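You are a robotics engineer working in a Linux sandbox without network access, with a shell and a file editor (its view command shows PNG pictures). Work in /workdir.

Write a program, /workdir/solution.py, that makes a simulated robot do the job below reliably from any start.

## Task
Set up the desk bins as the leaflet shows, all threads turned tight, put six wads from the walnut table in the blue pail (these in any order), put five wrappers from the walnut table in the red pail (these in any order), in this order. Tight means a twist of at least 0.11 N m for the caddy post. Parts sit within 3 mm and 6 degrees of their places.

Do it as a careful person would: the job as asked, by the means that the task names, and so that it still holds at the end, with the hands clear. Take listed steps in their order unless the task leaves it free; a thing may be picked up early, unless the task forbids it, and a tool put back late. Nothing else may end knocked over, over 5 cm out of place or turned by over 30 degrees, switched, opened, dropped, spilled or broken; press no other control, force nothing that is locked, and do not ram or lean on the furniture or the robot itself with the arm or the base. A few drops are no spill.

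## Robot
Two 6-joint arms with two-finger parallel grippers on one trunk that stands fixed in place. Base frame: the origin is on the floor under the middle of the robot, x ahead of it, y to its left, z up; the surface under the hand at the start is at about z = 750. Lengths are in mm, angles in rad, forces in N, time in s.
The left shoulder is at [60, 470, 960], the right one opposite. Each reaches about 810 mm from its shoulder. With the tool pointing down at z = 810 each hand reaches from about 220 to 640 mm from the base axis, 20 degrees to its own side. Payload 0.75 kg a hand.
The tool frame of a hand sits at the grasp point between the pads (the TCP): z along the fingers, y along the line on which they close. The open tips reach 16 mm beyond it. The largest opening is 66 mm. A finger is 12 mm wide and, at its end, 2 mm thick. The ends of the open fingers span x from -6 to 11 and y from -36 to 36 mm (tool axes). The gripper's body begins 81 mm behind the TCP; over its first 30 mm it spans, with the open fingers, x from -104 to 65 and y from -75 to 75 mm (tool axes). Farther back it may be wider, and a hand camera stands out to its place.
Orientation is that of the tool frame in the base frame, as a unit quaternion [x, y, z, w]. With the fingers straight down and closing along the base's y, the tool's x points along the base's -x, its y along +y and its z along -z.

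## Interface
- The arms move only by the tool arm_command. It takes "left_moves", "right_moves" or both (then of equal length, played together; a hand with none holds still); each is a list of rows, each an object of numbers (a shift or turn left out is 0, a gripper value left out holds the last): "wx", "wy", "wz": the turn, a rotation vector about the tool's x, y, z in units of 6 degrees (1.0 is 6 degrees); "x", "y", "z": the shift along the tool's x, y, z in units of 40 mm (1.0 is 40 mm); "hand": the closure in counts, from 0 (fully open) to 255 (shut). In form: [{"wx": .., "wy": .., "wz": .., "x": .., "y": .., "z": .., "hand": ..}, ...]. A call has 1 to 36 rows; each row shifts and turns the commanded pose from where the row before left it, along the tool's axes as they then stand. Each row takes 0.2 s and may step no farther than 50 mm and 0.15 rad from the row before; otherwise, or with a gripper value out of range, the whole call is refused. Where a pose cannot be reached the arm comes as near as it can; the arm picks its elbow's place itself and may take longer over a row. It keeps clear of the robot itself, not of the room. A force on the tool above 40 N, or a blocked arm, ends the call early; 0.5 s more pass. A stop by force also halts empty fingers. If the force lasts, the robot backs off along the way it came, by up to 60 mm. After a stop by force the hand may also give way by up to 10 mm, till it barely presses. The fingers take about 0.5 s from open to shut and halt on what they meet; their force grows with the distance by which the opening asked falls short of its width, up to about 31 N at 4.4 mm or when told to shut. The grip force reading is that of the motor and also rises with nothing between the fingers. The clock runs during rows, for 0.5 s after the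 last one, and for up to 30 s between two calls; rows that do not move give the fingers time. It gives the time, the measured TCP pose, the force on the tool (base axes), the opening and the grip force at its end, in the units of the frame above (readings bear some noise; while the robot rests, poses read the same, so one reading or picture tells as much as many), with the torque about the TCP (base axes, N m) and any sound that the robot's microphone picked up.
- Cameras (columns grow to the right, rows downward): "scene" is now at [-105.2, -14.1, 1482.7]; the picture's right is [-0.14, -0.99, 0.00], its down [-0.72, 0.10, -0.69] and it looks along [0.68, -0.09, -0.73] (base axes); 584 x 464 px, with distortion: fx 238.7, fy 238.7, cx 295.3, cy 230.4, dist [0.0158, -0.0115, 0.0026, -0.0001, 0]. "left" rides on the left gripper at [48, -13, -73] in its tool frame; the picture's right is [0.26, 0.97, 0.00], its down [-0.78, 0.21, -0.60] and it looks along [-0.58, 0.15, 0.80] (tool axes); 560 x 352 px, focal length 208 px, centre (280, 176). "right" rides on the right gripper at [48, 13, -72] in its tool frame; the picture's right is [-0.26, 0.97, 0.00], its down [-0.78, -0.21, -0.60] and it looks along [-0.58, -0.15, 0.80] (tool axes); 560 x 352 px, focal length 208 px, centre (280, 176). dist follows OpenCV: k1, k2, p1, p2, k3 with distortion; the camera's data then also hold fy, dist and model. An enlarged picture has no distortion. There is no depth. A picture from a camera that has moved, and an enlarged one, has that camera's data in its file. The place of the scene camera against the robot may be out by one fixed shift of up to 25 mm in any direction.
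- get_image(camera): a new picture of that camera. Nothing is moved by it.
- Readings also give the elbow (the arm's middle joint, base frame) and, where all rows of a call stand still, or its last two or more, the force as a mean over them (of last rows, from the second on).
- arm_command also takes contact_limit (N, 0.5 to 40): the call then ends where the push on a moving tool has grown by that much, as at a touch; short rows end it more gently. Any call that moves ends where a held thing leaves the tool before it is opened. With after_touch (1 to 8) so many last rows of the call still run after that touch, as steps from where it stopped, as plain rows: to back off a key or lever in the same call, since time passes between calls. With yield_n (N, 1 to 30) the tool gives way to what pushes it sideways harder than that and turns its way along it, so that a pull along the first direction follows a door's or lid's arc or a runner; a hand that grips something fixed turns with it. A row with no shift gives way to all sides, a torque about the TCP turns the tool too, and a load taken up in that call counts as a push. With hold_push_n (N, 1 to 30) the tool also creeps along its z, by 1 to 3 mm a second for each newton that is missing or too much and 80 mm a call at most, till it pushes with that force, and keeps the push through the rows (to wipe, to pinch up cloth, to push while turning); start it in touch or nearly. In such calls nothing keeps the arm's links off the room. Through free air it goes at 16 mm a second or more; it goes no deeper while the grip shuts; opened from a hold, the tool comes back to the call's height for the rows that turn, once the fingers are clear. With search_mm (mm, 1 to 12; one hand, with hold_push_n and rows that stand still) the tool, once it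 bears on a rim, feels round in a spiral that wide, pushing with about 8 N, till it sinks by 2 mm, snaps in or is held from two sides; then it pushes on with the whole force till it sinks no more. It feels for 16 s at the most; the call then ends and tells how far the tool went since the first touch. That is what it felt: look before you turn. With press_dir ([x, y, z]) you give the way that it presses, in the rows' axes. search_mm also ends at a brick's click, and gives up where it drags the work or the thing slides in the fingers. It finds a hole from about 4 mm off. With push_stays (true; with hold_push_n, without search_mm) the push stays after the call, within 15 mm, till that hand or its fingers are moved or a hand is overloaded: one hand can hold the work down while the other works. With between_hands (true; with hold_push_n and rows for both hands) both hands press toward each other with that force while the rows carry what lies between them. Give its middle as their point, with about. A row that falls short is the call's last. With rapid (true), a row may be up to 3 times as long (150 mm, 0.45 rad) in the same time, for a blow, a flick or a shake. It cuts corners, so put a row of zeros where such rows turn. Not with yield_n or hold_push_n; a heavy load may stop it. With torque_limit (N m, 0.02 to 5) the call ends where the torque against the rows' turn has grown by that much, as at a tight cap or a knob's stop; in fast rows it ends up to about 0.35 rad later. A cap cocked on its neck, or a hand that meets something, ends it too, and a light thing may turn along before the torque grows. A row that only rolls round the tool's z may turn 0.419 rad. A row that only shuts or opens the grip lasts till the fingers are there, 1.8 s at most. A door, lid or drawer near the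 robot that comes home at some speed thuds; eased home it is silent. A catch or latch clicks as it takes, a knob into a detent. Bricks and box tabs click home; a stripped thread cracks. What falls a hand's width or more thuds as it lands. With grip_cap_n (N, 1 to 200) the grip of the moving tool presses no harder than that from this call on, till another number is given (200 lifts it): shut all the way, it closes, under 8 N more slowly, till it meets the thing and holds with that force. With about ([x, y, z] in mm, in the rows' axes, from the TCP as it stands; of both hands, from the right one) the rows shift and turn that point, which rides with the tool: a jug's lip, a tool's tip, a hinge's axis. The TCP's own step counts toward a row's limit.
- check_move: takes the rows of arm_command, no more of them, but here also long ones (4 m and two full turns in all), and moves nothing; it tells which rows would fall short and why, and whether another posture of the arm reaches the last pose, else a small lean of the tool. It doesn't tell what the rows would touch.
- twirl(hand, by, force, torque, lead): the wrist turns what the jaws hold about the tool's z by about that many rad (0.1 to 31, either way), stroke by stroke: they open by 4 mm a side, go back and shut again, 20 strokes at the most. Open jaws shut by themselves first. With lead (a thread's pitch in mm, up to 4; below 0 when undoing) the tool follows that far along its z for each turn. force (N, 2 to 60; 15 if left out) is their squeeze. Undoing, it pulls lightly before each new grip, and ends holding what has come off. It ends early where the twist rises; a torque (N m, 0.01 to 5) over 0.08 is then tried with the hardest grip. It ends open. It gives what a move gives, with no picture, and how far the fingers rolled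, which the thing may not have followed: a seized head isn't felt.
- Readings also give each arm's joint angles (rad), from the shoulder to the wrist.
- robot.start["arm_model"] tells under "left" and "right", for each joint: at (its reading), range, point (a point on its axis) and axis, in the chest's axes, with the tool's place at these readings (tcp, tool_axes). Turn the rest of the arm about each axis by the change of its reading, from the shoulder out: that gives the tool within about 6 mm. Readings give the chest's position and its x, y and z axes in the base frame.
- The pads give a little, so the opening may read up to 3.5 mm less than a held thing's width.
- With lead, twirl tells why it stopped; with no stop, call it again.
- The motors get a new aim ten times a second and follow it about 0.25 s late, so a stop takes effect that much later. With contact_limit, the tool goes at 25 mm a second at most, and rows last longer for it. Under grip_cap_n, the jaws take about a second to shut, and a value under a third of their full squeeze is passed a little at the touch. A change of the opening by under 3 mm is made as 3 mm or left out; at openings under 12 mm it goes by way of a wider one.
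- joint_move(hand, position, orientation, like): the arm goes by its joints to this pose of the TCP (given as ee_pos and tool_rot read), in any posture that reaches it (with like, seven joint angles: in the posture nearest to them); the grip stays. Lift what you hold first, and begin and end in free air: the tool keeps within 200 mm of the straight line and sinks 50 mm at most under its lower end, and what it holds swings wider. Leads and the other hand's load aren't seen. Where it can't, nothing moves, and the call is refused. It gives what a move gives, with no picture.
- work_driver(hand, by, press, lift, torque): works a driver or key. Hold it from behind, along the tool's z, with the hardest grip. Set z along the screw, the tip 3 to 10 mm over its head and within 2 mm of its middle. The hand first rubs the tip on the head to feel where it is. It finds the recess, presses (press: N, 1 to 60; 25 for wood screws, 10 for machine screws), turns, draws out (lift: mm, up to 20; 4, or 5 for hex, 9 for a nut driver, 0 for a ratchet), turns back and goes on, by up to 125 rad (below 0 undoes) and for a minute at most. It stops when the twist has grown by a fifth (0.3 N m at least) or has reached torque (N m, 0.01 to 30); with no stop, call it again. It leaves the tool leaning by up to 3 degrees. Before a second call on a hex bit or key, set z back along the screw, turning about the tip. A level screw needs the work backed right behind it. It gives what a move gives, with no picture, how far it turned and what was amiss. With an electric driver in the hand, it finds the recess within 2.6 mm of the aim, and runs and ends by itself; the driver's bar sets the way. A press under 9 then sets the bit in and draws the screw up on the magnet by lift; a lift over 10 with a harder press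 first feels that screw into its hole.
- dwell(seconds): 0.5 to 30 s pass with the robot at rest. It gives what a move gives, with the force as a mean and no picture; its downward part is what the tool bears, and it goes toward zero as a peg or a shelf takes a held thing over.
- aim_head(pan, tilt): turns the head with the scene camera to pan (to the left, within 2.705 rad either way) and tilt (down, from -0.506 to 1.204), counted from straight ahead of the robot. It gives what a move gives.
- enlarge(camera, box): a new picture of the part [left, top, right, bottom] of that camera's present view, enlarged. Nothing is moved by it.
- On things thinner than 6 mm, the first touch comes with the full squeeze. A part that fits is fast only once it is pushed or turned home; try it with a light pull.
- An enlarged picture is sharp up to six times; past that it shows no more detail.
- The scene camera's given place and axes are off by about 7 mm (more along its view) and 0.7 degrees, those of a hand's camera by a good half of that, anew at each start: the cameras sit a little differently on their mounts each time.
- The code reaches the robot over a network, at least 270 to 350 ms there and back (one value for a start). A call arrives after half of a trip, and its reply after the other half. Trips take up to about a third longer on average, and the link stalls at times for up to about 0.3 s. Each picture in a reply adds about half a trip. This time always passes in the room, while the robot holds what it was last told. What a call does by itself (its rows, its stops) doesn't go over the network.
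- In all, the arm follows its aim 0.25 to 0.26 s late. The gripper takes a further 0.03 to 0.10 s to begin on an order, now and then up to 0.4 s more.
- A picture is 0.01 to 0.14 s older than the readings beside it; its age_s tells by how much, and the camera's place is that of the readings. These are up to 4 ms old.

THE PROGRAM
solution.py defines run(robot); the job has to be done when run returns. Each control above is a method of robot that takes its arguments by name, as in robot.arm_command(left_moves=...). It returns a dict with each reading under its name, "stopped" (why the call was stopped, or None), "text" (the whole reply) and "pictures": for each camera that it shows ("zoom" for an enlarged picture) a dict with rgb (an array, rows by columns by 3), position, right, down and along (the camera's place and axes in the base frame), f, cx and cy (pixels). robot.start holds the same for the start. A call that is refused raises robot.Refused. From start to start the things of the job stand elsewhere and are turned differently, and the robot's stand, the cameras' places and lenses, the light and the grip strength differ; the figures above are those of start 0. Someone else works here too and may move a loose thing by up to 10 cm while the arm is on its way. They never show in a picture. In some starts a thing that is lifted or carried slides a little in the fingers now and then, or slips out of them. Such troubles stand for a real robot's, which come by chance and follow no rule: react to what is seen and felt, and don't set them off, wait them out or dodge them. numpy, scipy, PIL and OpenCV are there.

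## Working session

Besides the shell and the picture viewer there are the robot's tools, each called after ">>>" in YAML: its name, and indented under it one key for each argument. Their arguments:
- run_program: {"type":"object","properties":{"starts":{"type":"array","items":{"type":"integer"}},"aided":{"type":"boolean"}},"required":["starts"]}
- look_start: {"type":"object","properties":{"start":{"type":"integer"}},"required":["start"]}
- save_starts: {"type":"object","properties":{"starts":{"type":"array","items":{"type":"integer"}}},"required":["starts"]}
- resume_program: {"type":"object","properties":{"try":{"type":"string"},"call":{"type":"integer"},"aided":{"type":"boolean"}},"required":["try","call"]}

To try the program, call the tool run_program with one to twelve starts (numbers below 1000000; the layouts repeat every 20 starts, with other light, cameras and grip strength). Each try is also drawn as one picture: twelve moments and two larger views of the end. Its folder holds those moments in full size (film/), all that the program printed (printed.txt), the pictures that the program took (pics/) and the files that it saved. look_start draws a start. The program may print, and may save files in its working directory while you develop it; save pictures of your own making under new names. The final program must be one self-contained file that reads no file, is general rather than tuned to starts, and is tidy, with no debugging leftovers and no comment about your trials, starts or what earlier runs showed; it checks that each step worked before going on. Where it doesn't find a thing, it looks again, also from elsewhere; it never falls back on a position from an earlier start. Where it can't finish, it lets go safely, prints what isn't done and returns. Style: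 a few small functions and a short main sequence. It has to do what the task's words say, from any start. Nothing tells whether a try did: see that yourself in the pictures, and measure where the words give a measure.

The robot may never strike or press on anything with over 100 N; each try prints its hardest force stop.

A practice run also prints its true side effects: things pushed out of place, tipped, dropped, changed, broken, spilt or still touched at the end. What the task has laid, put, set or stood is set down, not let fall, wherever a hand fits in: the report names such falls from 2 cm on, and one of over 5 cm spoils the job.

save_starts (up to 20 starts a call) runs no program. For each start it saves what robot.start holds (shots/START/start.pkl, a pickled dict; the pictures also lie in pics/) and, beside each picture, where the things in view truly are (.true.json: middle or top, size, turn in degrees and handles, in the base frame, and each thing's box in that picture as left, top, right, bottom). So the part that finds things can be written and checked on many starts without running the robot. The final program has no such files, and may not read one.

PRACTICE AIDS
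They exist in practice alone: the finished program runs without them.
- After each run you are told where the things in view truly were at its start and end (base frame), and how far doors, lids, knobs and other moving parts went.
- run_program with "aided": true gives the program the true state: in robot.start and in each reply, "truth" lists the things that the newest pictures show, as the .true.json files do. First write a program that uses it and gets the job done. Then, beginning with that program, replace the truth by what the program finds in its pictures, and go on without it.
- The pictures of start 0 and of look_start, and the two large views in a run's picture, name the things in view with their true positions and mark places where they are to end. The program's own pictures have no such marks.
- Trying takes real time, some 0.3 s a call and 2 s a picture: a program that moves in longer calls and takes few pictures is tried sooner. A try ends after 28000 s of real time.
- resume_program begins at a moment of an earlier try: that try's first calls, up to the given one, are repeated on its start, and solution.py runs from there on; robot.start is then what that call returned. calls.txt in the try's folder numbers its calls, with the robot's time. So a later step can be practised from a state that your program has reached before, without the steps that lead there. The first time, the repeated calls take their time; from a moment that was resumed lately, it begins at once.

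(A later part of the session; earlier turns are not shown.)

```bash
cd /workdir && cat src/50_bench.py src/60_routes.py
```

```text
# ---------------------------------------------------------------- what is where on the table

LOOSE = (BLUE_PAIL, RED_PAIL, YELLOW_RING, GREEN_RING, KNOB, RED_SIGN, BLUE_SIGN, POST)
TABLE_X, TABLE_Y = (205, 880), (-760, 760)


class Bench:
    """The robot, and the poses of all things as they were last seen."""

    def __init__(self, robot):
        self.robot = robot
        self.left, self.right = self.arms = Arm(robot, 'left'), Arm(robot, 'right')
        self.poses, self.mounted = {}, set()
        self.wide = self.map = None
        self.failures, self.chance = 0, np.random.default_rng(0)  # after a failure, other grips get their chance
        self.leaflet = np.array([[TABLE_X[1], -100], [TABLE_X[1], 100], [TABLE_X[1] + 50, 0]])

    def aim_head(self):
        self.robot.aim_head(pan=0, tilt=0.85)
        picture = self.robot.get_image(camera='scene')['pictures']['scene']
        self.wide = View(picture, camera_pose(picture))

    def look(self, points, margin=4):
        """An enlarged view of these points from the scene camera."""
        return View(zoom(self.robot, 'scene', self.wide, self.wide.project(points), margin), self.wide.pose)

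    def overview(self):
        pixels = self.wide.project(block(TABLE_X, TABLE_Y, (TABLE, TABLE + 20)))
        (left, top), (right, bottom) = np.clip([pixels.min(0), pixels.max(0)], 0, self.wide.rgb.shape[1::-1])
        cuts = np.linspace(left, right, 4)
        tiles = [zoom(self.robot, 'scene', self.wide, np.array([[a, top - 6], [b, bottom]]), 3) for a, b in zip(cuts, cuts[1:])]
        return View(stitch(tiles), self.wide.pose)

    def find_caddy(self, level=False):
        """Finds the caddy by its two discs; with level, sets the scene camera's pose so that it lies flat on the table."""
        view = self.overview()
        pairs = itertools.product(*(blobs(view, view.mask(colour), TABLE + PLATE, 900) for colour in ('blue', 'red')))
        guesses = [on_table(*(blue + red)[:2] / 2, np.arctan2(*(red - blue)[1::-1])) @ slide(y=-WELL_Y)
                   for blue, red in pairs if abs(np.linalg.norm(red - blue) - 2 * WELL_X) < 25]
        score, pose = search(view, CADDY, guesses, 20)
        if score > 0.4:
            sights = [(self.look(apply(pose, CADDY.corners)), CADDY)]
            pose, share = fit(sights, pose, FREE if level else ON_TABLE, (10, 7, 4, 2, 1.2, 1.2))
        if score <= 0.4 or share < 0.5:
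            raise Trouble('the caddy is not to be seen')
        self.poses[CADDY] = on_table(*pose[:2, 3], yaw_of(pose))
        if level:
            self.wide.pose = self.poses[CADDY] @ inverse(pose) @ self.wide.pose

    def measure(self, part, guess, slack=25, spread=ON_TABLE):
        """The pose of a part near the guess, from an enlarged picture, or None."""
        view = self.look(apply(guess, part.corners), 4 + slack / 5)
        pose, share = fit([(view, part)], search(view, part, [guess], slack)[1], spread)
        return pose if share > 0.45 else None

    def find(self, part, view):
        """Seeks a loose part on the whole table; the colour of parts that were found before is passed over."""
        lift = RACK_FLOOR if part.sunk else 0
        seeds = blobs(view, view.mask(part.colour), TABLE + lift + (part.height + part.sunk) / 2, 250)
        if part is POST and BLUE_SIGN in self.poses:
            seeds = np.vstack([seeds, apply(self.poses[BLUE_SIGN], [0, 35, 0])])
        seeds = [seed for seed in seeds if TABLE_X[0] < seed[0] < TABLE_X[1] and TABLE_Y[0] < seed[1] < TABLE_Y[1]]
        score, pose = search(view, part, [on_table(*seed[:2], yaw, lift) for seed in seeds for yaw in part.yaws], part.radius + 20)
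        if score < 0.3:
            return None
        pose, share = fit([(view, part)], pose, ON_TABLE)
        return pose if share > 0.45 else None

    def survey(self):
        """Looks at the whole table and finds the loose parts and the litter anew."""
        view = self.overview()
        self.poses = {part: pose for part, pose in self.poses.items() if part in self.mounted or part in (CADDY, RACK)}
        for part in (*self.poses, *(part for part in LOOSE if part not in self.mounted)):
            pose = self.poses[part] if part in self.poses else self.find(part, view)
            if pose is not None:
                self.poses[part] = pose
                if part is not RACK:
                    area = cv2.dilate(view.silhouette(part, pose, above=part.sunk), disc(5))
                    for colour in {piece.colour for piece in part.pieces}:
                        view.mask(colour)[area > 0] = 0
        if RACK not in self.poses and RED_SIGN in self.poses:
            self.poses[RACK] = self.poses[RED_SIGN] @ slide(0, 35, -RACK_FLOOR)
        if BLUE_SIGN not in self.poses and RED_SIGN in self.poses and RED_SIGN not in self.mounted:
            self.poses[BLUE_SIGN] = self.poses[RACK] @ slide(z=RACK_FLOOR)  # hidden behind the red one
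        self.map = TableMap(view, TABLE_X, TABLE_Y, self.poses, whole_table=True)
        self.leaflet = cv2.convexHull(np.vstack([self.leaflet, self.map.leaflet()]).astype(np.float32))[:, 0]
        for name, pose in self.map.litter():
            if depth_in(self.leaflet, pose[None, :2, 3])[0] < -8 and pose[0, 3] < TABLE_X[1] - 60:
                self.poses[scrap(name)] = pose

    def room(self, changes=()):
        """The room as it is, or with some things elsewhere or, for None, gone."""
        return Room({part: pose for part, pose in {**self.poses, **dict(changes)}.items() if pose is not None}, self.leaflet)

    def arm_for(self, part):
        return self.left if part in (KNOB, BLUE_PAIL, YELLOW_RING) or part.name == 'wad' else self.right

    def litter(self, *names):
        return [part for part in self.poses if part.name in names]


# ---------------------------------------------------------------- keeping clear

PLATFORM_X, PLATFORM_TOP = 210.0, 835.0


def box_points(*spans):
    points = block(*(np.linspace(a, b, 2 + int((b - a) / 25)) for a, b in spans))
    return points[((points == points.min(0)) | (points == points.max(0))).any(1)]


HAND_POINTS = np.vstack([box_points(*box) for box in HAND_BOXES])


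class Room:
    """The table, the robot's platform, the leaflet and the things on the table."""

    def __init__(self, poses, leaflet):
        tubes = [(*apply(pose, [x, y, 0])[:2], middle, half, pose[2, 3] + bottom, pose[2, 3] + top)
                 for part, pose in poses.items() for x, y, middle, half, bottom, top in part.tubes]
        for a, b in zip(leaflet, np.roll(leaflet, 1, 0)):
            tubes += [(x + 12, y, 0, 15, TABLE, TABLE + 330) for x, y in np.linspace(a, b, 2 + int(np.linalg.norm(b - a) / 18))[1:]]
        self.tubes = np.array(tubes, np.float32)

    def gaps(self, points, enough=40, table=TABLE):
        """The distance of each point from the nearest thing, as far as it is below enough."""
        x, y, z = np.moveaxis(points.astype(np.float32), -1, 0)
        platform = np.maximum(0.9 * (x - PLATFORM_X) + 0.4 * (z - TABLE), z - PLATFORM_TOP)
        gaps = np.minimum(np.minimum(z - table, platform), enough)
        least, most = points.min((0, 1), initial=1e4), points.max((0, 1), initial=-1e4)
        for middle_x, middle_y, middle, half, bottom, top in self.tubes:
            span = middle + half + enough
            if not (least[0] - span < middle_x < most[0] + span and least[1] - span < middle_y < most[1] + span):
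                continue
            near = (abs(x - middle_x) < span) & (abs(y - middle_y) < span) & (z < top + enough)
            beside = abs(np.hypot(x[near] - middle_x, y[near] - middle_y) - middle) - half
            above = np.maximum(z[near] - top, bottom - z[near])
            gap = np.hypot(np.maximum(beside, 0), np.maximum(above, 0)) + np.minimum(np.maximum(beside, above), 0)
            gaps[near] = np.minimum(gaps[near], gap)
        return gaps

    def clearance(self, arm, angles, opening, load=None, enough=40):
        """For each row of joint angles, how near the hand, the forearm and the load's points come to anything."""
        frames = arm.true_frames(np.reshape(angles, (-1, 6)))
        tip = np.vstack([finger_points(opening, 1), finger_points(opening, -1), np.empty((0, 3)) if load is None else load])
        forearm = apply(frames[2], block((0,), (0,), np.linspace(120, FOREARM, 5)))
        return np.min([self.gaps(apply(frames[-1], tip), enough, TABLE - 10).min(1),
                       self.gaps(apply(frames[-1], HAND_POINTS), enough + 4).min(1) - 4,
                       self.gaps(forearm, enough + 50).min(1) - 50], 0)


def load_points(arm):
    if arm.load is None:
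        return None
    corners = arm.load.corners
    return apply(arm.load_pose, corners[::1 + len(corners) // 80])


def route(room, arm, goal, margin):
    """The lowest way up, over and down to the goal's joint angles that keeps clear, else the clearest."""
    start, end = arm.pose, arm.true_frames(goal)[-1]
    at_ends = room.clearance(arm, [arm.angles, goal], arm.opening, load_points(arm), margin)
    options = []
    for height in min(start[2, 3], end[2, 3]) + np.arange(0, 360, 20):
        up = arm.line(start, slide(z=max(height - start[2, 3], 0)) @ start)
        down = arm.line(slide(z=max(height - end[2, 3], 0)) @ end, end)
        over = np.linspace(up[-1], down[0], 2 + int(abs(down[0] - up[-1]).max() / 0.05))
        path = np.vstack([up, over, down])
        needed = np.repeat([0.7 * at_ends[0] - 1, margin - 1, 0.7 * at_ends[1] - 1], [len(up), len(over), len(down)])
        gaps = room.clearance(arm, path, arm.opening, load_points(arm), margin)
        if leeway(path).min() > -0.15:
            if (gaps >= needed).all():
                return path
            options.append(((gaps - np.minimum(needed, 8)).min(), path))
    spare, path = max(options, key=lambda option: option[0], default=(-99, None))
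    if spare < -4:
        raise Trouble(f'the {arm.side} arm has no clear way')
    return path


def travel(bench, arm, goal, margin=22):
    """Takes the hand, and what it holds, to these joint angles."""
    if abs(goal - arm.angles).max() > 0.02:
        stopped = arm.follow(route(bench.room(), arm, goal, margin), 30 if arm.load else 42)
        if stopped:
            raise Trouble(f'the {arm.side} arm was stopped: {stopped}')


def park(bench, but=None):
    """Takes the empty hands out of the scene camera's sight."""
    for arm in bench.arms:
        if arm is not but and not arm.load and abs(arm.home - arm.angles).max() > 0.05:
            travel(bench, arm, arm.home)
            arm.rest_at(arm.home)


# ---------------------------------------------------------------- calibrating the arms

def viewpoints(bench, arm, count, margin):
    """Joint angles that show the caddy to the hand's camera, as unlike each other and the earlier ones as may be."""
    bearing, slant, roll, away = np.random.default_rng(len(arm.sightings)).uniform(
        (-np.pi, 0, -np.pi, 190), (np.pi, 58 * DEG, np.pi, 380), (2500, 4)).T
    tools = (bench.poses[CADDY] @ spin(Z, bearing) @ spin(Y, slant) @ slide(z=away) @ DOWN @ spin(Z, roll)
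             @ spin(Y, 20 * DEG) @ slide(*-arm.mount[:3, 3]))
    angles = arm.angles_for(tools)
    good = (leeway(angles) > 0.1) & (abs(angles[:, 3]) < 1.3) & (tools[:, 2, 2] < -0.5) & (tools[:, 1, 3] * arm.sign > -200)
    angles = angles[good][:300]
    angles = angles[bench.room().clearance(arm, angles, 66, enough=margin + 1) > margin]
    chosen = [sighting[0] for sighting in arm.sightings] or [arm.home]
    for _ in range(min(count, len(angles))):
        unlike = np.linalg.norm((angles[:, None] - chosen) * [1.5, 1.5, 1.5, 1.2, 1.2, 0.5], axis=2).min(1)
        chosen.append(angles[unlike.argmax()])
    return sorted(chosen[max(len(arm.sightings), 1):], key=lambda angles: angles[5])


def sight_caddy(bench, arm):
    """Finds the caddy in the hand's camera, and refits the arm's errors so that it lies where the scene camera saw it."""
    caddy, rough = bench.poses[CADDY], len(arm.sightings) < 3
    view = arm.look(apply(caddy, block((-150, 150), (-74, 74), (0, 30)) * (1.35 if rough else 1.05)))
    guess = search(view, CADDY, [caddy @ spin(Z, turn * DEG) for turn in (-6, 0, 6)], 70)[1] if rough else caddy
    pose, share = fit([(view, CADDY)], guess, FREE, (14, 8, 4, 2, 1.2, 1.2) if rough else (6, 4, 2, 1.2, 1.2))
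    if share > 0.6:
        arm.sightings.append((arm.angles, inverse(view.pose) @ pose, caddy))
        arm.calibrate()


def calibrate(bench, arm, count, margin):
    goal = len(arm.sightings) + count - 1
    for _ in range(3):
        for angles in viewpoints(bench, arm, goal + 1 - len(arm.sightings), margin):
            travel(bench, arm, angles, margin - 10)
            sight_caddy(bench, arm)
        if len(arm.sightings) >= goal:
            return park(bench)
    raise Trouble(f"the {arm.side} hand's camera does not find the caddy")


def get_ready(bench):
    for arm in bench.arms:
        start = arm.pose
        arm.follow(np.vstack([arm.line(start, slide(z=max(1040 - start[2, 3], 0)) @ start), arm.home]))
        arm.rest_at(arm.home)
    bench.aim_head()
    bench.find_caddy(level=True)
    bench.survey()
    for arm in bench.arms:
        arm.find_fingers()
        calibrate(bench, arm, 5, 60)
```

```bash
cd /workdir && cat src/70_handling.py src/75_caddy.py src/80_steps.py src/90_main.py
```

```text
# ---------------------------------------------------------------- taking and setting down

STAND_OFF = 65.0
LEANS = np.arange(-60, 61, 10) * DEG
ALL_ROUND = np.arange(0, 360, 15) * DEG


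@dataclass(eq=False)
class Grips:
    """Poses of the tool in a part's frame, the opening to come with, the widths that mean a hold, each pose's cost, the most force."""
    poses: np.ndarray
    opening: float
    widths: tuple
    costs: np.ndarray = 0.0
    squeeze: float = 200.0

    def __post_init__(self):
        self.costs = self.costs + 1.5 * np.arccos(np.clip(-self.poses[:, 2, 2], -1, 1)) ** 2

    def upright(self):
        return Grips(self.poses[self.poses[:, 2, 2] < -0.99], self.opening, self.widths)


def from_above(places, leans=LEANS):
    """Tool poses at these places that close along their y, either way round, and lean about it."""
    return (np.reshape(places, (-1, 1, 1, 4, 4)) @ DOWN @ spin(Z, np.array([[0], [np.pi]])) @ spin(Y, leans)).reshape(-1, 4, 4)


def all_round(radius, z, slope=0.0):
    return spin(Z, ALL_ROUND) @ slide(0, radius, z) @ spin(X, -slope)


def resting(poses, opening, height):
    """The tool poses, raised till the lower fingertip is at this height."""
    tips = apply(poses, block((-3.5, 8), (-opening / 2 - 2, opening / 2 + 2), (16,)))
    return slide(z=height - tips[..., 2].min(1)) @ poses


def litter_grips(turns):
    turn, roll = block(turns, np.array([-14, 0, 14]) * DEG).T
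    poses = resting(from_above(spin(Z, turn) @ spin(X, roll)), 66, 2.5)
    return Grips(poses, 66, (8, 58), np.repeat(0.8 * turn ** 2 + 5 * roll ** 2, 2 * len(LEANS)), squeeze=9.0)


def sign_grips(side):
    """By an upper corner, with the hand leaning far out to that side and its camera low."""
    poses = from_above(slide(21 * side, 0, 33), np.array([-62, -56, -50, 50, 56, 62]) * DEG)
    return Grips(poses[(poses[:, 0, 2] * side < 0) & (poses[:, 2, 0] < 0)], 20, (1.5, 7))


GRIPS = {'pail': Grips(from_above(all_round(56.2, 113, 4.4 * DEG), LEANS[1:-1]), 30, (0.3, 9)),
         'ring': Grips(resting(from_above(all_round(57.6, 0)), 0, 2), 34, (5, 16)),
         'knob': Grips(from_above(all_round(0, 24)[:12], LEANS[1:-1]), 62, (33, 43)),
         'post': Grips(from_above(all_round(0, 121)[:12], LEANS[2:-2]), 46, (17, 25)),
         'sign': sign_grips(1),
         'wad': litter_grips(np.arange(-75, 76, 15) * DEG),
         'wrapper': litter_grips(np.arange(-30, 31, 10) * DEG)}


def grips_of(part):
    return BY_ONE_WALL if part is CADDY else GRIPS[part.name.split()[-1]]


def merits(bench, arm, part, place, grips, wanted):
    """How well each wanted grip serves with the part at this place; minus infinity where it does not."""
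    merit = np.full(len(grips.poses), -np.inf)
    rows = np.flatnonzero(wanted)
    angles = arm.angles_for(place @ grips.poses[rows, None] @ slide(z=[0, -25, -STAND_OFF]))
    free = leeway(angles).min(1) * (np.ptp(angles, axis=1).max(1) < 1)
    rows, angles, free = rows[free > 0.02], angles[free > 0.02], free[free > 0.02]
    gaps = bench.room({part: place}).clearance(arm, angles, grips.opening, enough=12).reshape(-1, 3).min(1)
    merit[rows] = np.where(gaps > 3, gaps / 12 + 2 * np.minimum(free, 0.3), -np.inf)
    return merit


def choose(bench, part, grips, arms, places=None, start=None):
    """The best arm, grip and place for taking the part from where it is, or from start, to one of the places; or None."""
    options = []
    for arm in arms:
        merit = merits(bench, arm, part, bench.poses[part] if start is None else start, grips, np.ones(len(grips.poses)))
        merit += bench.chance.normal(0, 0.15 * min(bench.failures, 3), len(merit)) - grips.costs
        best = np.isfinite(merit) & (merit >= np.sort(merit)[-min(len(merit), 400 // len([0] if places is None else places) + 20)])
        for place in [None] if places is None else places:
            total = merit if place is None else merit + merits(bench, arm, part, place, grips, best)
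            options.append((total.max(), arm, grips.poses[total.argmax()], place))
    merit, *choice = max(options, key=lambda option: option[0])
    return choice if np.isfinite(merit) else None


def examine(bench, arm, part):
    """Measures a part with the hand's camera; tells whether it was where it had been thought to be."""
    guess = bench.poses[part]
    if part.name in ('wad', 'wrapper'):
        view = arm.look(apply(guess, circle(70, 10)))
        kit = {other: pose for other, pose in bench.poses.items() if other in LOOSE or other in (CADDY, RACK)}
        found = TableMap(view, guess[0, 3] + np.array([-75, 75]), guess[1, 3] + np.array([-75, 75]), kit).litter()
        pose = min((pose for name, pose in found if name == part.name), key=lambda pose: distance(pose, guess), default=None)
        if pose is not None:
            pose = on_table(*pose[:2, 3], yaw_of(guess) + (part.name == 'wrapper') * wrap(2 * (yaw_of(pose) - yaw_of(guess))) / 2)
    else:
        view = arm.look(apply(guess, part.corners * [1.2, 1.2, 1]))
        pose, share = fit([(view, part)], guess, ON_TABLE)
        if share < 0.6:
            pose, share = fit([(view, part)], search(view, part, [guess], 35)[1], ON_TABLE)
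        pose = pose if share > 0.5 else None
    if pose is None:
        raise Trouble(f'the {part.name} is no longer where it was')
    bench.poses[part] = pose
    return distance(pose, guess) < 15 and abs(wrap(yaw_of(pose) - yaw_of(guess))) < 20 * DEG


def close_in(bench, arm, part, grips, grip):
    """Brings the open fingers round the part and shuts them; gives False if it has moved and must be thought over."""
    park(bench, but=arm)
    arm.grip(66)
    travel(bench, arm, arm.angles_for(bench.poses[part] @ grip @ slide(z=-STAND_OFF)))
    if not examine(bench, arm, part):
        return False
    tool = bench.poses[part] @ grip
    arm.grip(grips.opening)
    arm.go(tool @ slide(z=-28))
    arm.settle(tool @ slide(z=-28), 1.5)
    arm.go(tool, 8, contact_limit=10)
    if np.linalg.norm(change_between(arm.pose, tool)[:3]) > 7:
        arm.go(tool @ slide(z=-STAND_OFF))
        raise Trouble(f'the fingers met something on their way to the {part.name}')
    arm.load, arm.load_pose = part, inverse(arm.pose) @ bench.poses.pop(part)
    if not grips.widths[0] < arm.grip(0, grip_cap_n=grips.squeeze) < grips.widths[1]:
        raise Trouble(f'the fingers missed the {part.name}')
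    return True


def take(bench, arm, part, grips, grip):
    if not close_in(bench, arm, part, grips, grip):
        return False
    stopped = arm.go(slide(z=30) @ arm.pose, 10)
    if stopped or arm.opening < grips.widths[0]:
        raise Trouble(f'the {part.name} did not come up: {stopped}')
    return True


def release(bench, arm, opening):
    """Lets go of the load where it is and backs out."""
    arm.relax()
    bench.poses[arm.load], arm.load = arm.pose @ arm.load_pose, None
    arm.grip(opening)
    arm.go(arm.pose @ slide(z=-45))


def locate_load(bench, arm):
    """Measures how the part lies in the hand, with the hand's camera and the scene camera together."""
    part, guess = replace(arm.load, sunk=0), arm.pose @ arm.load_pose
    corners = apply(guess, part.corners * 1.15)
    sights = [(arm.look(corners), part), (arm.hide(bench.look(corners), whole_hand=True), part)]
    spread = np.r_[4, 4, 4, 0.1, 0.1, 0.1]
    pose, share = fit(sights, guess, spread, (6, 4, 2, 1.2))
    if share < 0.55:
        pose, share = fit(sights, pose, 2 * spread, (16, 10, 6, 4, 2, 1.2))
    if share < 0.4:
        raise Trouble(f'the {part.name} is not seen in the hand')
    arm.load_pose = inverse(arm.pose) @ pose


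def holding(arm, place, above=0.0):
    """The tool's pose that has the load so far above a place."""
    return slide(z=above) @ place @ inverse(arm.load_pose)


def set_down(bench, arm, place):
    opening = grips_of(arm.load).opening
    travel(bench, arm, arm.angles_for(holding(arm, place, 22)))
    if arm.load in LOOSE:
        locate_load(bench, arm)
        arm.go(holding(arm, place, 12))
    arm.go(holding(arm, place, -1.5), 8, contact_limit=8)
    release(bench, arm, opening)


def free_spots(bench, part, near, keep_out=None):
    """Bare places on the table for the part, the nearest to a point first."""
    spots = bench.map.bare_spots(min(part.radius + 12, 70))
    points = np.insert(spots, 2, TABLE + 10, axis=1)[:, None]
    spots = spots[bench.room({part: None}).gaps(points, 120, 0)[:, 0] > part.radius + 22]
    spots = spots[(spots[:, 0] > PLATFORM_X + part.radius + 25) & (spots[:, 0] < 700)]
    if keep_out is not None:
        spots = spots[depth_in(keep_out, spots) < -part.radius]
    return spots[np.argsort(np.linalg.norm(spots - near, axis=1))]


def shift_to(bench, part, spots, suits):
    """Moves the part to the first of the spots where it can be put so that it suits; gives False if there is none."""
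    start, grips, refused = bench.poses[part], grips_of(part), []
    arms = [arm for arm in bench.arms if choose(bench, part, grips, [arm])]
    for spot in spots if arms else ():
        if len(refused) < 25 and all(np.linalg.norm(spot - other) > 35 for other in refused):
            places = [place for place in on_table(*spot, yaw_of(start) + ALL_ROUND[::3]) if suits(place)]
            choice = choose(bench, part, grips, arms, places) if places else None
            if choice:
                arm, grip, place = choice
                if take(bench, arm, part, grips, grip):
                    set_down(bench, arm, place)
                return True
            refused.append(spot)
    return False


def in_easy_reach(arm, spots, farthest=540):
    away = np.linalg.norm(spots - arm.shoulder[:2, 3], axis=1)
    return (away > 270) & (away < farthest)


def pick_for(bench, part, grips, arm, places=None):
    """Takes the part with a grip that serves for one of the places, setting it down on the way if need be; gives the place."""
    for _ in range(4):
        choice = choose(bench, part, grips, [arm], places)
        if choice:
            if take(bench, arm, part, grips, choice[1]):
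                return choice[2]
            continue
        for farthest in (540, 600, 660, 700):
            spots = free_spots(bench, part, bench.poses[part][:2, 3])
            if shift_to(bench, part, spots[in_easy_reach(arm, spots, farthest)], lambda place: choose(bench, part, grips, [arm], places, place)):
                break
        else:
            raise Trouble(f'there is no way to take the {part.name}')
    raise Trouble(f'the {part.name} could not be taken')


# ---------------------------------------------------------------- bringing the caddy within reach of both arms

WORKPLACE = on_table(338, 0, -90 * DEG)
TURNING_X = 400.0
BY_BOTH_WELLS = Grips(from_above(slide(0, WELL_Y, 28), LEANS[2:-2]), 66, (50, 60))
BY_ONE_WALL = Grips(resting(from_above(slide([[-WELL_X], [WELL_X]], WELL_Y) @ all_round(54.5, 0)), 0, PLATE + 5), 26, (2.5, 10))
BY_ONE_WALL.costs += np.linalg.norm(BY_ONE_WALL.poses[:, :2, 3], axis=1) / 40
FOOTPRINT = box_points((-150, 150), (-74, 74), (10, 25))


def turn_to_go(pose):
    return wrap(yaw_of(WORKPLACE) - yaw_of(pose))


def between(start, end, count=12):
    return np.array([nudged(start, share * change_between(start, end)) for share in np.linspace(0, 1, count)])


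def caddy_lane(pose):
    """The outline of the ground that the caddy will cross, and that the hands need beside it."""
    areas = [apply(pose, FOOTPRINT * [1.1, 1, 1]), apply(WORKPLACE, FOOTPRINT * [1.25, 1.2, 1])]
    if abs(turn_to_go(pose)) > 35 * DEG:
        areas.append(circle(180, 0, TURNING_X))
    return cv2.convexHull(np.vstack(areas)[:, :2].astype(np.float32))[:, 0]


def clear_lane(bench):
    """Moves the small things out of the caddy's way, each to the side of the arm that will need it."""
    lane = caddy_lane(bench.poses[CADDY])
    behind = bench.poses[CADDY][0, 3] + 40
    for _ in range(20):
        in_way = [part for part, pose in bench.poses.items() if part is not CADDY and part is not RACK and not part.sunk
                  and depth_in(lane, pose[None, :2, 3])[0] > -min(part.radius, 30) and pose[0, 3] < behind]
        if not in_way:
            return
        if not any(move_aside(bench, part, lane, wanted) for wanted in (True, False) for part in in_way):
            raise Trouble(f"the {in_way[0].name} is in the caddy's way")


def move_aside(bench, part, lane, to_its_side):
    arm = bench.arm_for(part)
    spots = free_spots(bench, part, np.array([330, 330 * arm.sign]) if to_its_side else bench.poses[part][:2, 3], lane)
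    return shift_to(bench, part, spots[in_easy_reach(arm, spots)] if to_its_side else spots, lambda place: True)


def next_stages(pose):
    """Where the caddy might go next and by which grips, the best first."""
    x, y, yaw, turn = pose[0, 3], pose[1, 3], yaw_of(pose), turn_to_go(pose)
    if abs(turn) < 35 * DEG:
        yield WORKPLACE, BY_BOTH_WELLS
    else:
        for share in (1, 0.5):
            if x < TURNING_X + 40:
                yield on_table(TURNING_X, 0, yaw + share * np.clip(turn, -100 * DEG, 100 * DEG)), BY_BOTH_WELLS
        yield on_table(TURNING_X, 0, yaw), BY_BOTH_WELLS
    for grips, step, share in itertools.product((BY_BOTH_WELLS, BY_ONE_WALL), (130, 70), (1, 0.4)):
        if x > TURNING_X + 20:
            yield on_table(max(x - step, TURNING_X), y * share, yaw), grips
    yield on_table(x + 15, y + np.sign(y) * 40, yaw), BY_ONE_WALL


def drag_once(bench):
    start = bench.poses[CADDY]
    others = bench.room({CADDY: None})
    for goal, grips in next_stages(start):
        track = between(start, goal)
        gaps = others.gaps(apply(track, FOOTPRINT), table=0).min(1)
        choice = gaps.min() > min(gaps[0] - 2, 8) and choose(bench, CADDY, grips, bench.arms, [goal])
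        if choice:
            arm, grip, _ = choice
            path = arm.angles_for(track @ grip)
            if abs(np.diff(path, axis=0)).max() < 0.6 and others.clearance(arm, path, grips.opening).min() > 3:
                if close_in(bench, arm, CADDY, grips, grip):
                    arm.follow(arm.angles_for(between(arm.pose @ arm.load_pose, goal) @ inverse(arm.load_pose)), 12)
                    release(bench, arm, grips.opening)
                return
    raise Trouble('there is no way to draw the caddy nearer')


def fetch_caddy(bench):
    for _ in range(8):
        pose = bench.poses[CADDY]
        if abs(pose[0, 3] - WORKPLACE[0, 3]) < 9 and abs(pose[1, 3]) < 15 and abs(turn_to_go(pose)) < 5 * DEG:
            return
        clear_lane(bench)
        drag_once(bench)
        park(bench)
        bench.find_caddy()
        bench.survey()
    raise Trouble('the caddy does not come to its place')


# ---------------------------------------------------------------- the leaflet's steps

STUD_TOP = 30.0
SEATS = {POST: slide(0, WELL_Y, 16), KNOB: slide(0, WELL_Y, 155),
         BLUE_PAIL: slide(-WELL_X, WELL_Y, PLATE), RED_PAIL: slide(WELL_X, WELL_Y, PLATE),
         YELLOW_RING: slide(-WELL_X, WELL_Y, 116), GREEN_RING: slide(WELL_X, WELL_Y, 116),
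         BLUE_SIGN: slide(-WELL_X, SLOT_Y, PLATE), RED_SIGN: slide(WELL_X, SLOT_Y, PLATE)}


def seat(bench, part):
    return bench.poses[CADDY] @ SEATS[part]


def any_way_round(place):
    return place @ spin(Z, ALL_ROUND[::2])


def line_up(bench, arm, place, above):
    """Holds the load square, so far above its place."""
    travel(bench, arm, arm.angles_for(holding(arm, place, above + 8)))
    locate_load(bench, arm)
    arm.go(holding(arm, place, above))
    arm.settle(holding(arm, place, above))


# ---------------------------------------------------------------- the job

def recover(bench):
    """Frees both hands, setting down what they still hold, and looks at the table anew."""
    for arm in bench.arms:
        if arm.load and arm.grip(0) < grips_of(arm.load).widths[0]:
            arm.load = None
        if arm.load is CADDY:
            release(bench, arm, arm.opening + 20)
        if arm.load:
            pose = arm.pose @ arm.load_pose
            spot = free_spots(bench, arm.load, pose[:2, 3])[0]
            set_down(bench, arm, on_table(*spot, yaw_of(pose)))
    park(bench)
    bench.survey()


def attempt(bench, step, *arguments):
    for tries_left in (3, 2, 1, 0):
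        try:
            return step(bench, *arguments)
        except Trouble:
            bench.failures += 1
            recover(bench)
            if not tries_left:
                raise
```

```bash
cd /workdir && cat dev/tail.py dev/x1.py dev/build.py dev/tr.sh dev/mock.py dev/m1.py dev/lib.py; ls runs | tail -30; ls; ls shots
```

```text
# ================================================================ development hooks
import pickle, base64, zlib, time, traceback, functools
np.set_printoptions(suppress=True, linewidth=200, precision=1)
NAMES={'bin caddy':CADDY,'blue pail':BLUE_PAIL,'red pail':RED_PAIL,'caddy post':POST,'carrying knob':KNOB,'yellow pail ring':YELLOW_RING,'green pail ring':GREEN_RING,'blue sign':BLUE_SIGN,'red sign':RED_SIGN,'rack':RACK}
LOGF=open('trace.txt','w')
class Spy:
    def __init__(s,robot,n=0): s.r=robot;s.start=robot.start;s.Refused=robot.Refused;s.n=n;s.last=robot.start;s.truth=None
    def __getattr__(s,name):
        f=getattr(s.r,name)
        def call(**k):
            s.n+=1
            r=f(**k);s.last=r
            if r.get('truth') and r.get('pictures'): s.truth=r['truth']
            if name not in('enlarge','get_image','check_move'):
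                side=k.get('hand') or ('left' if 'left_moves' in k else 'right');rows=k.get(side+'_moves',[])
                o={a:b for a,b in k.items() if a not in('left_moves','right_moves','hand','position','orientation')}
                extra=[l for l in r['text'].split('\n') if not l.startswith(('left joints','right joints','left_','right_','time_s','chest','head','truth'))]
                log(f"   {name[:5]} {side[0]} n={len(rows)} {o or ''} p={np.array(r[side+'_ee_pos'])} F={np.array(r[side+'_contact_force'])} w={r[side+'_grip_width']} t={r['time_s']}",*[e[:260] for e in extra])
            return r
        return call
SPY=None
def log(*a): print(f'[{SPY.n}]',*a,file=LOGF,flush=True)
def say(*a): log('##',*a);print(f'[{SPY.n}]',*a)
def show(x):
    if isinstance(x,Part): return x.name
    if isinstance(x,Arm): return x.side
    if isinstance(x,np.ndarray) and x.shape==(4,4): return f"<{x[:3,3]} y{yaw_of(x)/DEG:.1f} t{min(tilt_of(x),np.pi-tilt_of(x))/DEG:.1f}>"
    if isinstance(x,np.ndarray): return str(x) if x.size<8 else f'a{x.shape}'
    if isinstance(x,(tuple,list)): return '('+','.join(show(y) for y in x[:4])+')'
    if isinstance(x,(float,np.floating)): return f'{x:.2f}'
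    if isinstance(x,(int,str,bool,np.bool_)) or x is None: return str(x)
    return '.'
def traced(f,enter=False):
    @functools.wraps(f)
    def g(*a,**k):
        if enter: log('>',f.__name__,*[show(x) for x in a if not isinstance(x,Bench)])
        t=time.process_time()
        try: r=f(*a,**k)
        except Trouble as e:
            log('!',f.__name__,e);raise
        if not enter or r is not None: log('=',f.__name__,*[show(x) for x in a if not isinstance(x,Bench)],'->',show(r),f'{time.process_time()-t:.1f}s')
        return r
    return g
_fit=fit
def fit(sights,guess,*a,**k):
    pose,share=_fit(sights,guess,*a,**k)
    if isinstance(sights[0][1],Part):
        if sights[0][0].rgb.shape[1]<900:
            log('  fit',sights[0][1].name,show(pose),'d',change_between(guess,pose)/[1,1,1,DEG,DEG,DEG],f'share {share:.2f}')
            for j,(v,part) in enumerate(sights):
                im=(255*(np.clip(v.rgb[:,:,::-1],0,255)/255.)**.7).astype(np.uint8);im[v.hidden>0]//=2
                for c,P,n in outline(v,part,pose):
                    for u in v.project(apply(pose,P)):
                        if np.all(abs(u)<3000): cv2.circle(im,tuple(int(round(q*16)) for q in u),9,(255,255,255),-1,cv2.LINE_AA,4)
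                cv2.imwrite(f'fit{SPY.n:04d}_{j}.jpg',im)
    return pose,share
_settle=Arm.settle
def settle(self,pose,*a,**k):
    n=SPY.n;d0=change_between(pose,self.pose)/[1,1,1,DEG,DEG,DEG];r=_settle(self,pose,*a,**k)
    log('  settle',d0,'->',change_between(pose,self.pose)/[1,1,1,DEG,DEG,DEG],SPY.n-n);return r
Arm.settle=settle
class Pk(pickle.Pickler):
    def persistent_id(s,o):
        if isinstance(o,Part): return next((('n',k) for k,v in NAMES.items() if v is o),('s',o.name,id(o)))
        if isinstance(o,Spy): return ('r',)
class Up(pickle.Unpickler):
    made={}
    def persistent_load(s,i):
        return NAMES[i[1]] if i[0]=='n' else SPY if i[0]=='r' else s.made.setdefault(i,scrap(i[1]))
def checkpoint(b,tag):
    v=lambda w:dict(f=w.f,cx=w.centre[0]+.5,cy=w.centre[1]+.5,shape=w.rgb.shape,pose=w.pose)
    d={k:x for k,x in vars(b).items() if k not in('left','right','arms','wide','map')}
    d['wide']=v(b.wide);d['arms']=[dict(vars(a),wide=v(a.wide)) for a in b.arms]
    with open(f'state{SPY.n}.pkl','wb') as f: Pk(f).dump(d)
    log('checkpoint',tag,SPY.n)
def restore(blob):
    import io
    d=Up(io.BytesIO(zlib.decompress(base64.b64decode(blob)))).load()
    v=lambda w:View(dict(w,rgb=np.zeros(w['shape'],np.uint8)),w['pose'])
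    b=Bench.__new__(Bench);arms=[]
    for x in d.pop('arms'):
        a=Arm.__new__(Arm);vars(a).update(x);a.wide=v(a.wide);a.read(SPY.start);arms.append(a)
    vars(b).update(d);b.wide=v(b.wide);b.left,b.right=b.arms=tuple(arms);b.map=None
    if not any(a.load for a in arms) and all(abs(a.home-a.angles).max()<.06 for a in arms): b.survey()
    return b
def begin(robot):
    global SPY
    SPY=Spy(robot,RESUME[0] if RESUME else 0)
    for n in TRACE:
        if n in globals(): globals()[n]=traced(globals()[n],True)
    return restore(RESUME[1]) if RESUME else Bench(SPY)
TRACE='calibrate close_in set_down release shift_to pick_for fetch_caddy clear_lane drag_once hand_over examine'.split()

def guarded(b,f,*a):
    try: return f(b,*a)
    except Exception as e:
        say('FAILED',f.__name__,repr(e) if isinstance(e,Trouble) else traceback.format_exc()[-900:]);raise SystemExit
def run(robot):
  try:
    b=begin(robot)
    guarded(b,get_ready);checkpoint(b,'ready')
    guarded(b,attempt,fetch_caddy);checkpoint(b,'fetched')
    for a in b.arms: guarded(b,calibrate,a,5,40)
    checkpoint(b,'calibrated')
    A=b.right
    place=guarded(b,pick_for,POST,GRIPS['post'].upright(),A,any_way_round(seat(b,POST)))
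    guarded(b,line_up,A,place,STUD_TOP-16+4);checkpoint(b,'post above')
  except SystemExit: pass
#!/usr/bin/env python3
# build.py [experiment.py [runs/NNN_startS/stateK.pkl]]
import sys,glob,base64,zlib,re
s=''.join(open(f).read() for f in sorted(glob.glob('/workdir/src/*.py')))
if len(sys.argv)>1:
    r='None'
    if len(sys.argv)>2:
        r=repr((int(re.findall(r'state(\d+)',sys.argv[2])[0]),base64.b64encode(zlib.compress(open(sys.argv[2],'rb').read())).decode()))
    s+=open('/workdir/dev/tail.py').read()+f'RESUME={r}\n'+open(sys.argv[1]).read()
open('/workdir/solution.py','w').write(s.rstrip()+'\n');compile(s,'s','exec')
#!/bin/bash
# tr.sh RUN FROM TO [brief]
awk -F'[][]' -v a=$2 -v b=$3 '$2>=a && $2<=b' /workdir/runs/$1/trace.txt | grep -v "> examine\|= close_in\|= shift_to\|> release\|\]    joint" | if [ -n "$4" ]; then grep -v "settle" | awk '!/arm_c/ || /stopped|out of|sound|click/'; else cat; fi | sed 's/ \+/ /g; s/; the commanded pose.*//' | cut -c1-${W:-210}
exec(open('/workdir/dev/lib.py').read())
import traceback
LAY=pickle.load(open('/workdir/dev/layouts.pkl','rb'));START=pickle.load(open('/workdir/shots/0/start.pkl','rb'))
BY={p.name:p for p in (*LOOSE,CADDY,RACK)};EV=[]
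def _send(s,aims,**k):
    s.aim=aims[-1];s.angles=s.aim+droop(s.aim)-s.trim;s.calls+=1
def _follow(s,path,speed=0,**k):
    path=np.reshape(path,(-1,6));assert abs(np.diff(np.vstack([s.angles,path]),axis=0)).max()<1.2 or len(path)<3,'jump';s.angles=path[-1];s.calls+=1
def _grip(s,o,**k):
    s.opening=o if o or not s.load else s.want;return s.opening
Arm.calls=0;Arm.send=_send;Arm.follow=_follow;Arm.grip=_grip;Arm.settle=lambda s,p,*a,**k:s.go(p);Arm.rest_at=lambda s,a:None;Arm.relax=lambda s:None
examine=lambda b,a,p:True
locate_load=lambda b,a:None
_ci=close_in
def close_in(b,arm,part,grips,grip):
    arm.want=np.mean(grips.widths);EV.append(f"{arm.side[0]}:{part.name.split()[-1][:4]}{np.arccos(-grip[2,2])/DEG:.0f}");return _ci(b,arm,part,grips,grip)
class Map:
    def __init__(s,b):
        v=View(dict(rgb=np.zeros((800,1400,3),np.uint8),f=700,cx=700,cy=400),b.cam);s.cell=1.5
        s.points=np.stack(np.meshgrid(np.arange(*TABLE_X,1.5),np.arange(*TABLE_Y,1.5),[TABLE+12],indexing='ij'),-1)[:,:,0]
        for p,q in b.poses.items(): v.hidden|=v.silhouette(p,q)
        P=s.points;s.bare=(1-cv2.dilate(sample(v.hidden,v.project(P),1),disc(9)))&(P[...,1]>b.ys[0])&(P[...,1]<b.ys[1])&(depth_in(b.leaflet,P.reshape(-1,3)[:,:2]).reshape(P.shape[:2])<0)
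    bare_spots=TableMap.bare_spots
def _survey(s): s.map=Map(s)
Bench.survey=_survey;Bench.find_caddy=lambda s,**k:None
def mock(k):
    L=LAY[k];b=Bench(type('R',(),dict(start=START)));b.cam,b.ys,b.leaflet=L['cam'],L['ys'],L['leaflet']
    b.poses={BY.get(n) or scrap(n):q for n,q in L['poses']}
    for a in b.arms: a.angles=a.home
    b.survey();return b
def trial(k,*steps):
    b=mock(k);EV.clear();t=time.time();r='ok'
    try:
        for f in steps: f(b)
    except Trouble as e: r='TROUBLE '+str(e)
    except Exception: r=traceback.format_exc()[-700:]
    print(k,r,f'{time.time()-t:.0f}s',*EV,flush=True);return b
exec(open('/workdir/dev/mock.py').read())
for k in LAY: trial(k,fetch_caddy)
import glob,pickle,sys,time
exec(''.join(open(f).read() for f in sorted(glob.glob('/workdir/src/*.py'))))
np.set_printoptions(suppress=True,linewidth=200,precision=2)
def given(p): return frame(p['position'],np.stack([p['right'],p['down'],p['along']],1))
def overlay(view,items,sc=1.0,g=0.75,raw=None):
    im=cv2.resize((255*(np.clip(view.rgb[:,:,::-1],0,255)/255.)**g).astype(np.uint8),None,fx=sc,fy=sc,interpolation=cv2.INTER_CUBIC)
    for part,pose in items:
        for c,P,n in outline(view,part,pose):
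            for u in view.project(apply(pose,P)):
                if np.all(abs(u)<3000): cv2.circle(im,tuple(int(round(k*16)) for k in((u+.5)*sc-.5)),11,(255,255,255) if c!='grey' else (0,255,0),-1,cv2.LINE_AA,4)
    return im
def grid(ims,cols,out='/tmp/m.png'):
    h=max(i.shape[0] for i in ims);w=max(i.shape[1] for i in ims);M=np.zeros((-(-len(ims)//cols)*h,cols*w,3),np.uint8)
    for k,i in enumerate(ims): M[k//cols*h:k//cols*h+i.shape[0],k%cols*w:k%cols*w+i.shape[1]]=i
    cv2.imwrite(out,M)
NAMES={'bin caddy':CADDY,'blue pail':BLUE_PAIL,'red pail':RED_PAIL,'caddy post':POST,'carrying knob':KNOB,'yellow pail ring':YELLOW_RING,'green pail ring':GREEN_RING,'blue sign':BLUE_SIGN,'red sign':RED_SIGN}
def truepose(t):
    p=NAMES[t['name']];c=t['centre'];return on_table(c[0],c[1],(t['yaw']+0)*DEG,8 if p in(POST,BLUE_SIGN,RED_SIGN) else 0)
004_start0
005_start13
005_start9
006_start13
007_start0
008_start0
009_start20
009_start21
009_start22
009_start23
009_start24
009_start25
009_start26
009_start27
009_start28
009_start29
009_start30
009_start31
010_start0
010_start7
011_start0
011_start7
012_start0
012_start7
013_start0
013_start4
014_start0
014_start4
015_start0
015_start4
dev
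pics
runs
shots
solution.py
src
start0
0
1
10
11
12
13
14
15
16
17
18
19
2
3
4
5
6
7
8
9
```

View /workdir/start0/pics/000_scene.png

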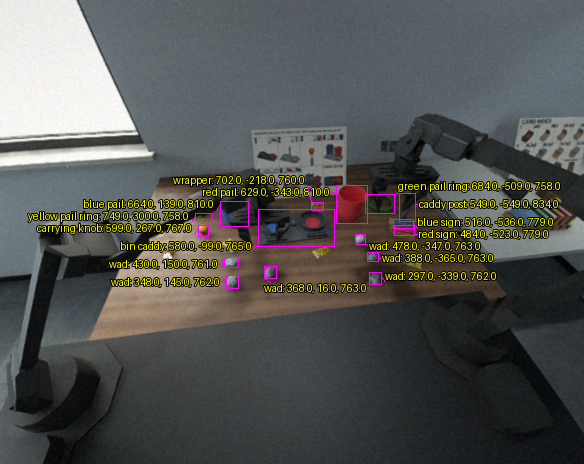

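```bash
cd /workdir && ls runs/015_start0 runs/015_start4 | grep -v "^fit" | head -60; ls pics; cat runs/015_start0/printed.txt; dev/tr.sh 015_start0 49 200 b | head -60
```

```text
runs/015_start0:
calls.txt
film
film.png
pics
printed.txt
solution.py
state49.pkl
trace.txt

runs/015_start4:
calls.txt
film
film.png
pics
printed.txt
solution.py
state50.pkl
trace.txt
[169] FAILED attempt Trouble('the caddy is no longer where it was')
[49] checkpoint ready 49
[49] > fetch_caddy
[49] > clear_lane
[49] > shift_to wad a(131, 2) .
[49] > close_in left wad . <[ 0. 0. 18.5] y180.0 t0.0>
[51] = examine left wad -> True 0.0s
[55] > set_down left <[331. 332. 750.] y-160.4 t0.0>
[60] > shift_to wad a(103, 2) .
[60] > close_in left wad . <[ 0. 0. 18.9] y180.0 t10.0>
[62] = examine left wad -> True 0.0s
[66] > set_down left <[352. 269. 750.] y-99.6 t0.0>
[71] > shift_to wrapper a(48, 2) .
[71] > close_in right wrapper . <[ 0. 0. 18.5] y180.0 t0.0>
[75] = examine right wrapper -> True 0.0s
[79] > set_down right <[ 352. -277. 750.] y114.7 t0.0>
[84] > shift_to wad a(85, 2) .
[84] > close_in left wad . <[ 0. 0. 18.9] y-15.0 t10.0>
[88] = examine left wad -> True 0.0s
[92] > set_down left <[268. 290. 750.] y70.1 t0.0>
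[97] > shift_to wrapper a(42, 2) .
[97] > shift_to wrapper a(128, 2) .
[97] > close_in left wrapper . <[ 0. 0. 19.6] y0.0 t10.0>
[99] = examine left wrapper -> True 0.0s
[103] > set_down left <[478. 227. 750.] y-138.1 t0.0>
[108] > drag_once
[108] > close_in right caddy . <[27.4 -0.1 30.8] y-75.0 t20.0>
[112] fit caddy <[ 577.6 -105.6 750. ] y-88.5 t0.0> d [-0.9 -0.4 -0. -0. -0. -0.1] share 0.98
[112] = examine right caddy -> True 0.1s
[126] fit caddy <[ 455.7 -109.2 750. ] y-89.0 t0.0> d [ 0.4 0.3 -0. 0. 0. 0. ] share 0.92
[129] > clear_lane
[129] > shift_to wrapper a(42, 2) .
[129] > close_in right wrapper . <[ 0. 0. 18.5] y180.0 t0.0>
[132] = examine right wrapper -> True 0.0s
[136] > set_down right <[ 415. -445. 750.] y116.1 t0.0>
[141] > drag_once
[141] > close_in right caddy . <[ 0. 14. 28.] y180.0 t10.0>
[143] fit caddy <[ 436.4 -115.4 750. ] y-78.8 t0.0> d [-19.3 -6.2 -0. 0. -0. 10.2] share 0.05
[143] fit caddy <[ 505.4 -168.1 750. ] y-86.3 t0.0> d [ 7.6 -6.7 0. -0. -0. 2.7] share 0.38
[143] ! examine the caddy is no longer where it was
[143] ! close_in the caddy is no longer where it was
[143] ! drag_once the caddy is no longer where it was
[143] ! fetch_caddy the caddy is no longer where it was
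[148] > fetch_caddy
[148] > clear_lane
[148] > drag_once
[148] > close_in right caddy . <[ 0. 14. 28.] y180.0 t10.0>
[150] fit caddy <[ 435.1 -115. 750. ] y-76.1 t0.0> d [-20.6 -5.8 0. -0. 0. 12.9] share 0.05
[150] fit caddy <[ 506.9 -163.9 750. ] y-85.6 t0.0> d [ 8.6 -2.8 -0. 0. 0. 3.5] share 0.21
[150] ! examine the caddy is no longer where it was
[150] ! close_in the caddy is no longer where it was
[150] ! drag_once the caddy is no longer where it was
[150] ! fetch_caddy the caddy is no longer where it was
[155] > fetch_caddy
[155] > clear_lane
[155] > drag_once
[155] > close_in right caddy . <[ 0. 14. 28.] y0.0 t0.0>
[157] fit caddy <[456.3 -84.3 750. ] y-97.7 t0.0> d [ 0.6 25. -0. -0. 0. -8.7] share 0.04
[157] fit caddy <[ 507. -127.9 750. ] y-89.1 t0.0> d [ 2.7 -1.9 0. -0. -0. -0.1] share 0.35
[157] ! examine the caddy is no longer where it was
[157] ! close_in the caddy is no longer where it was
```

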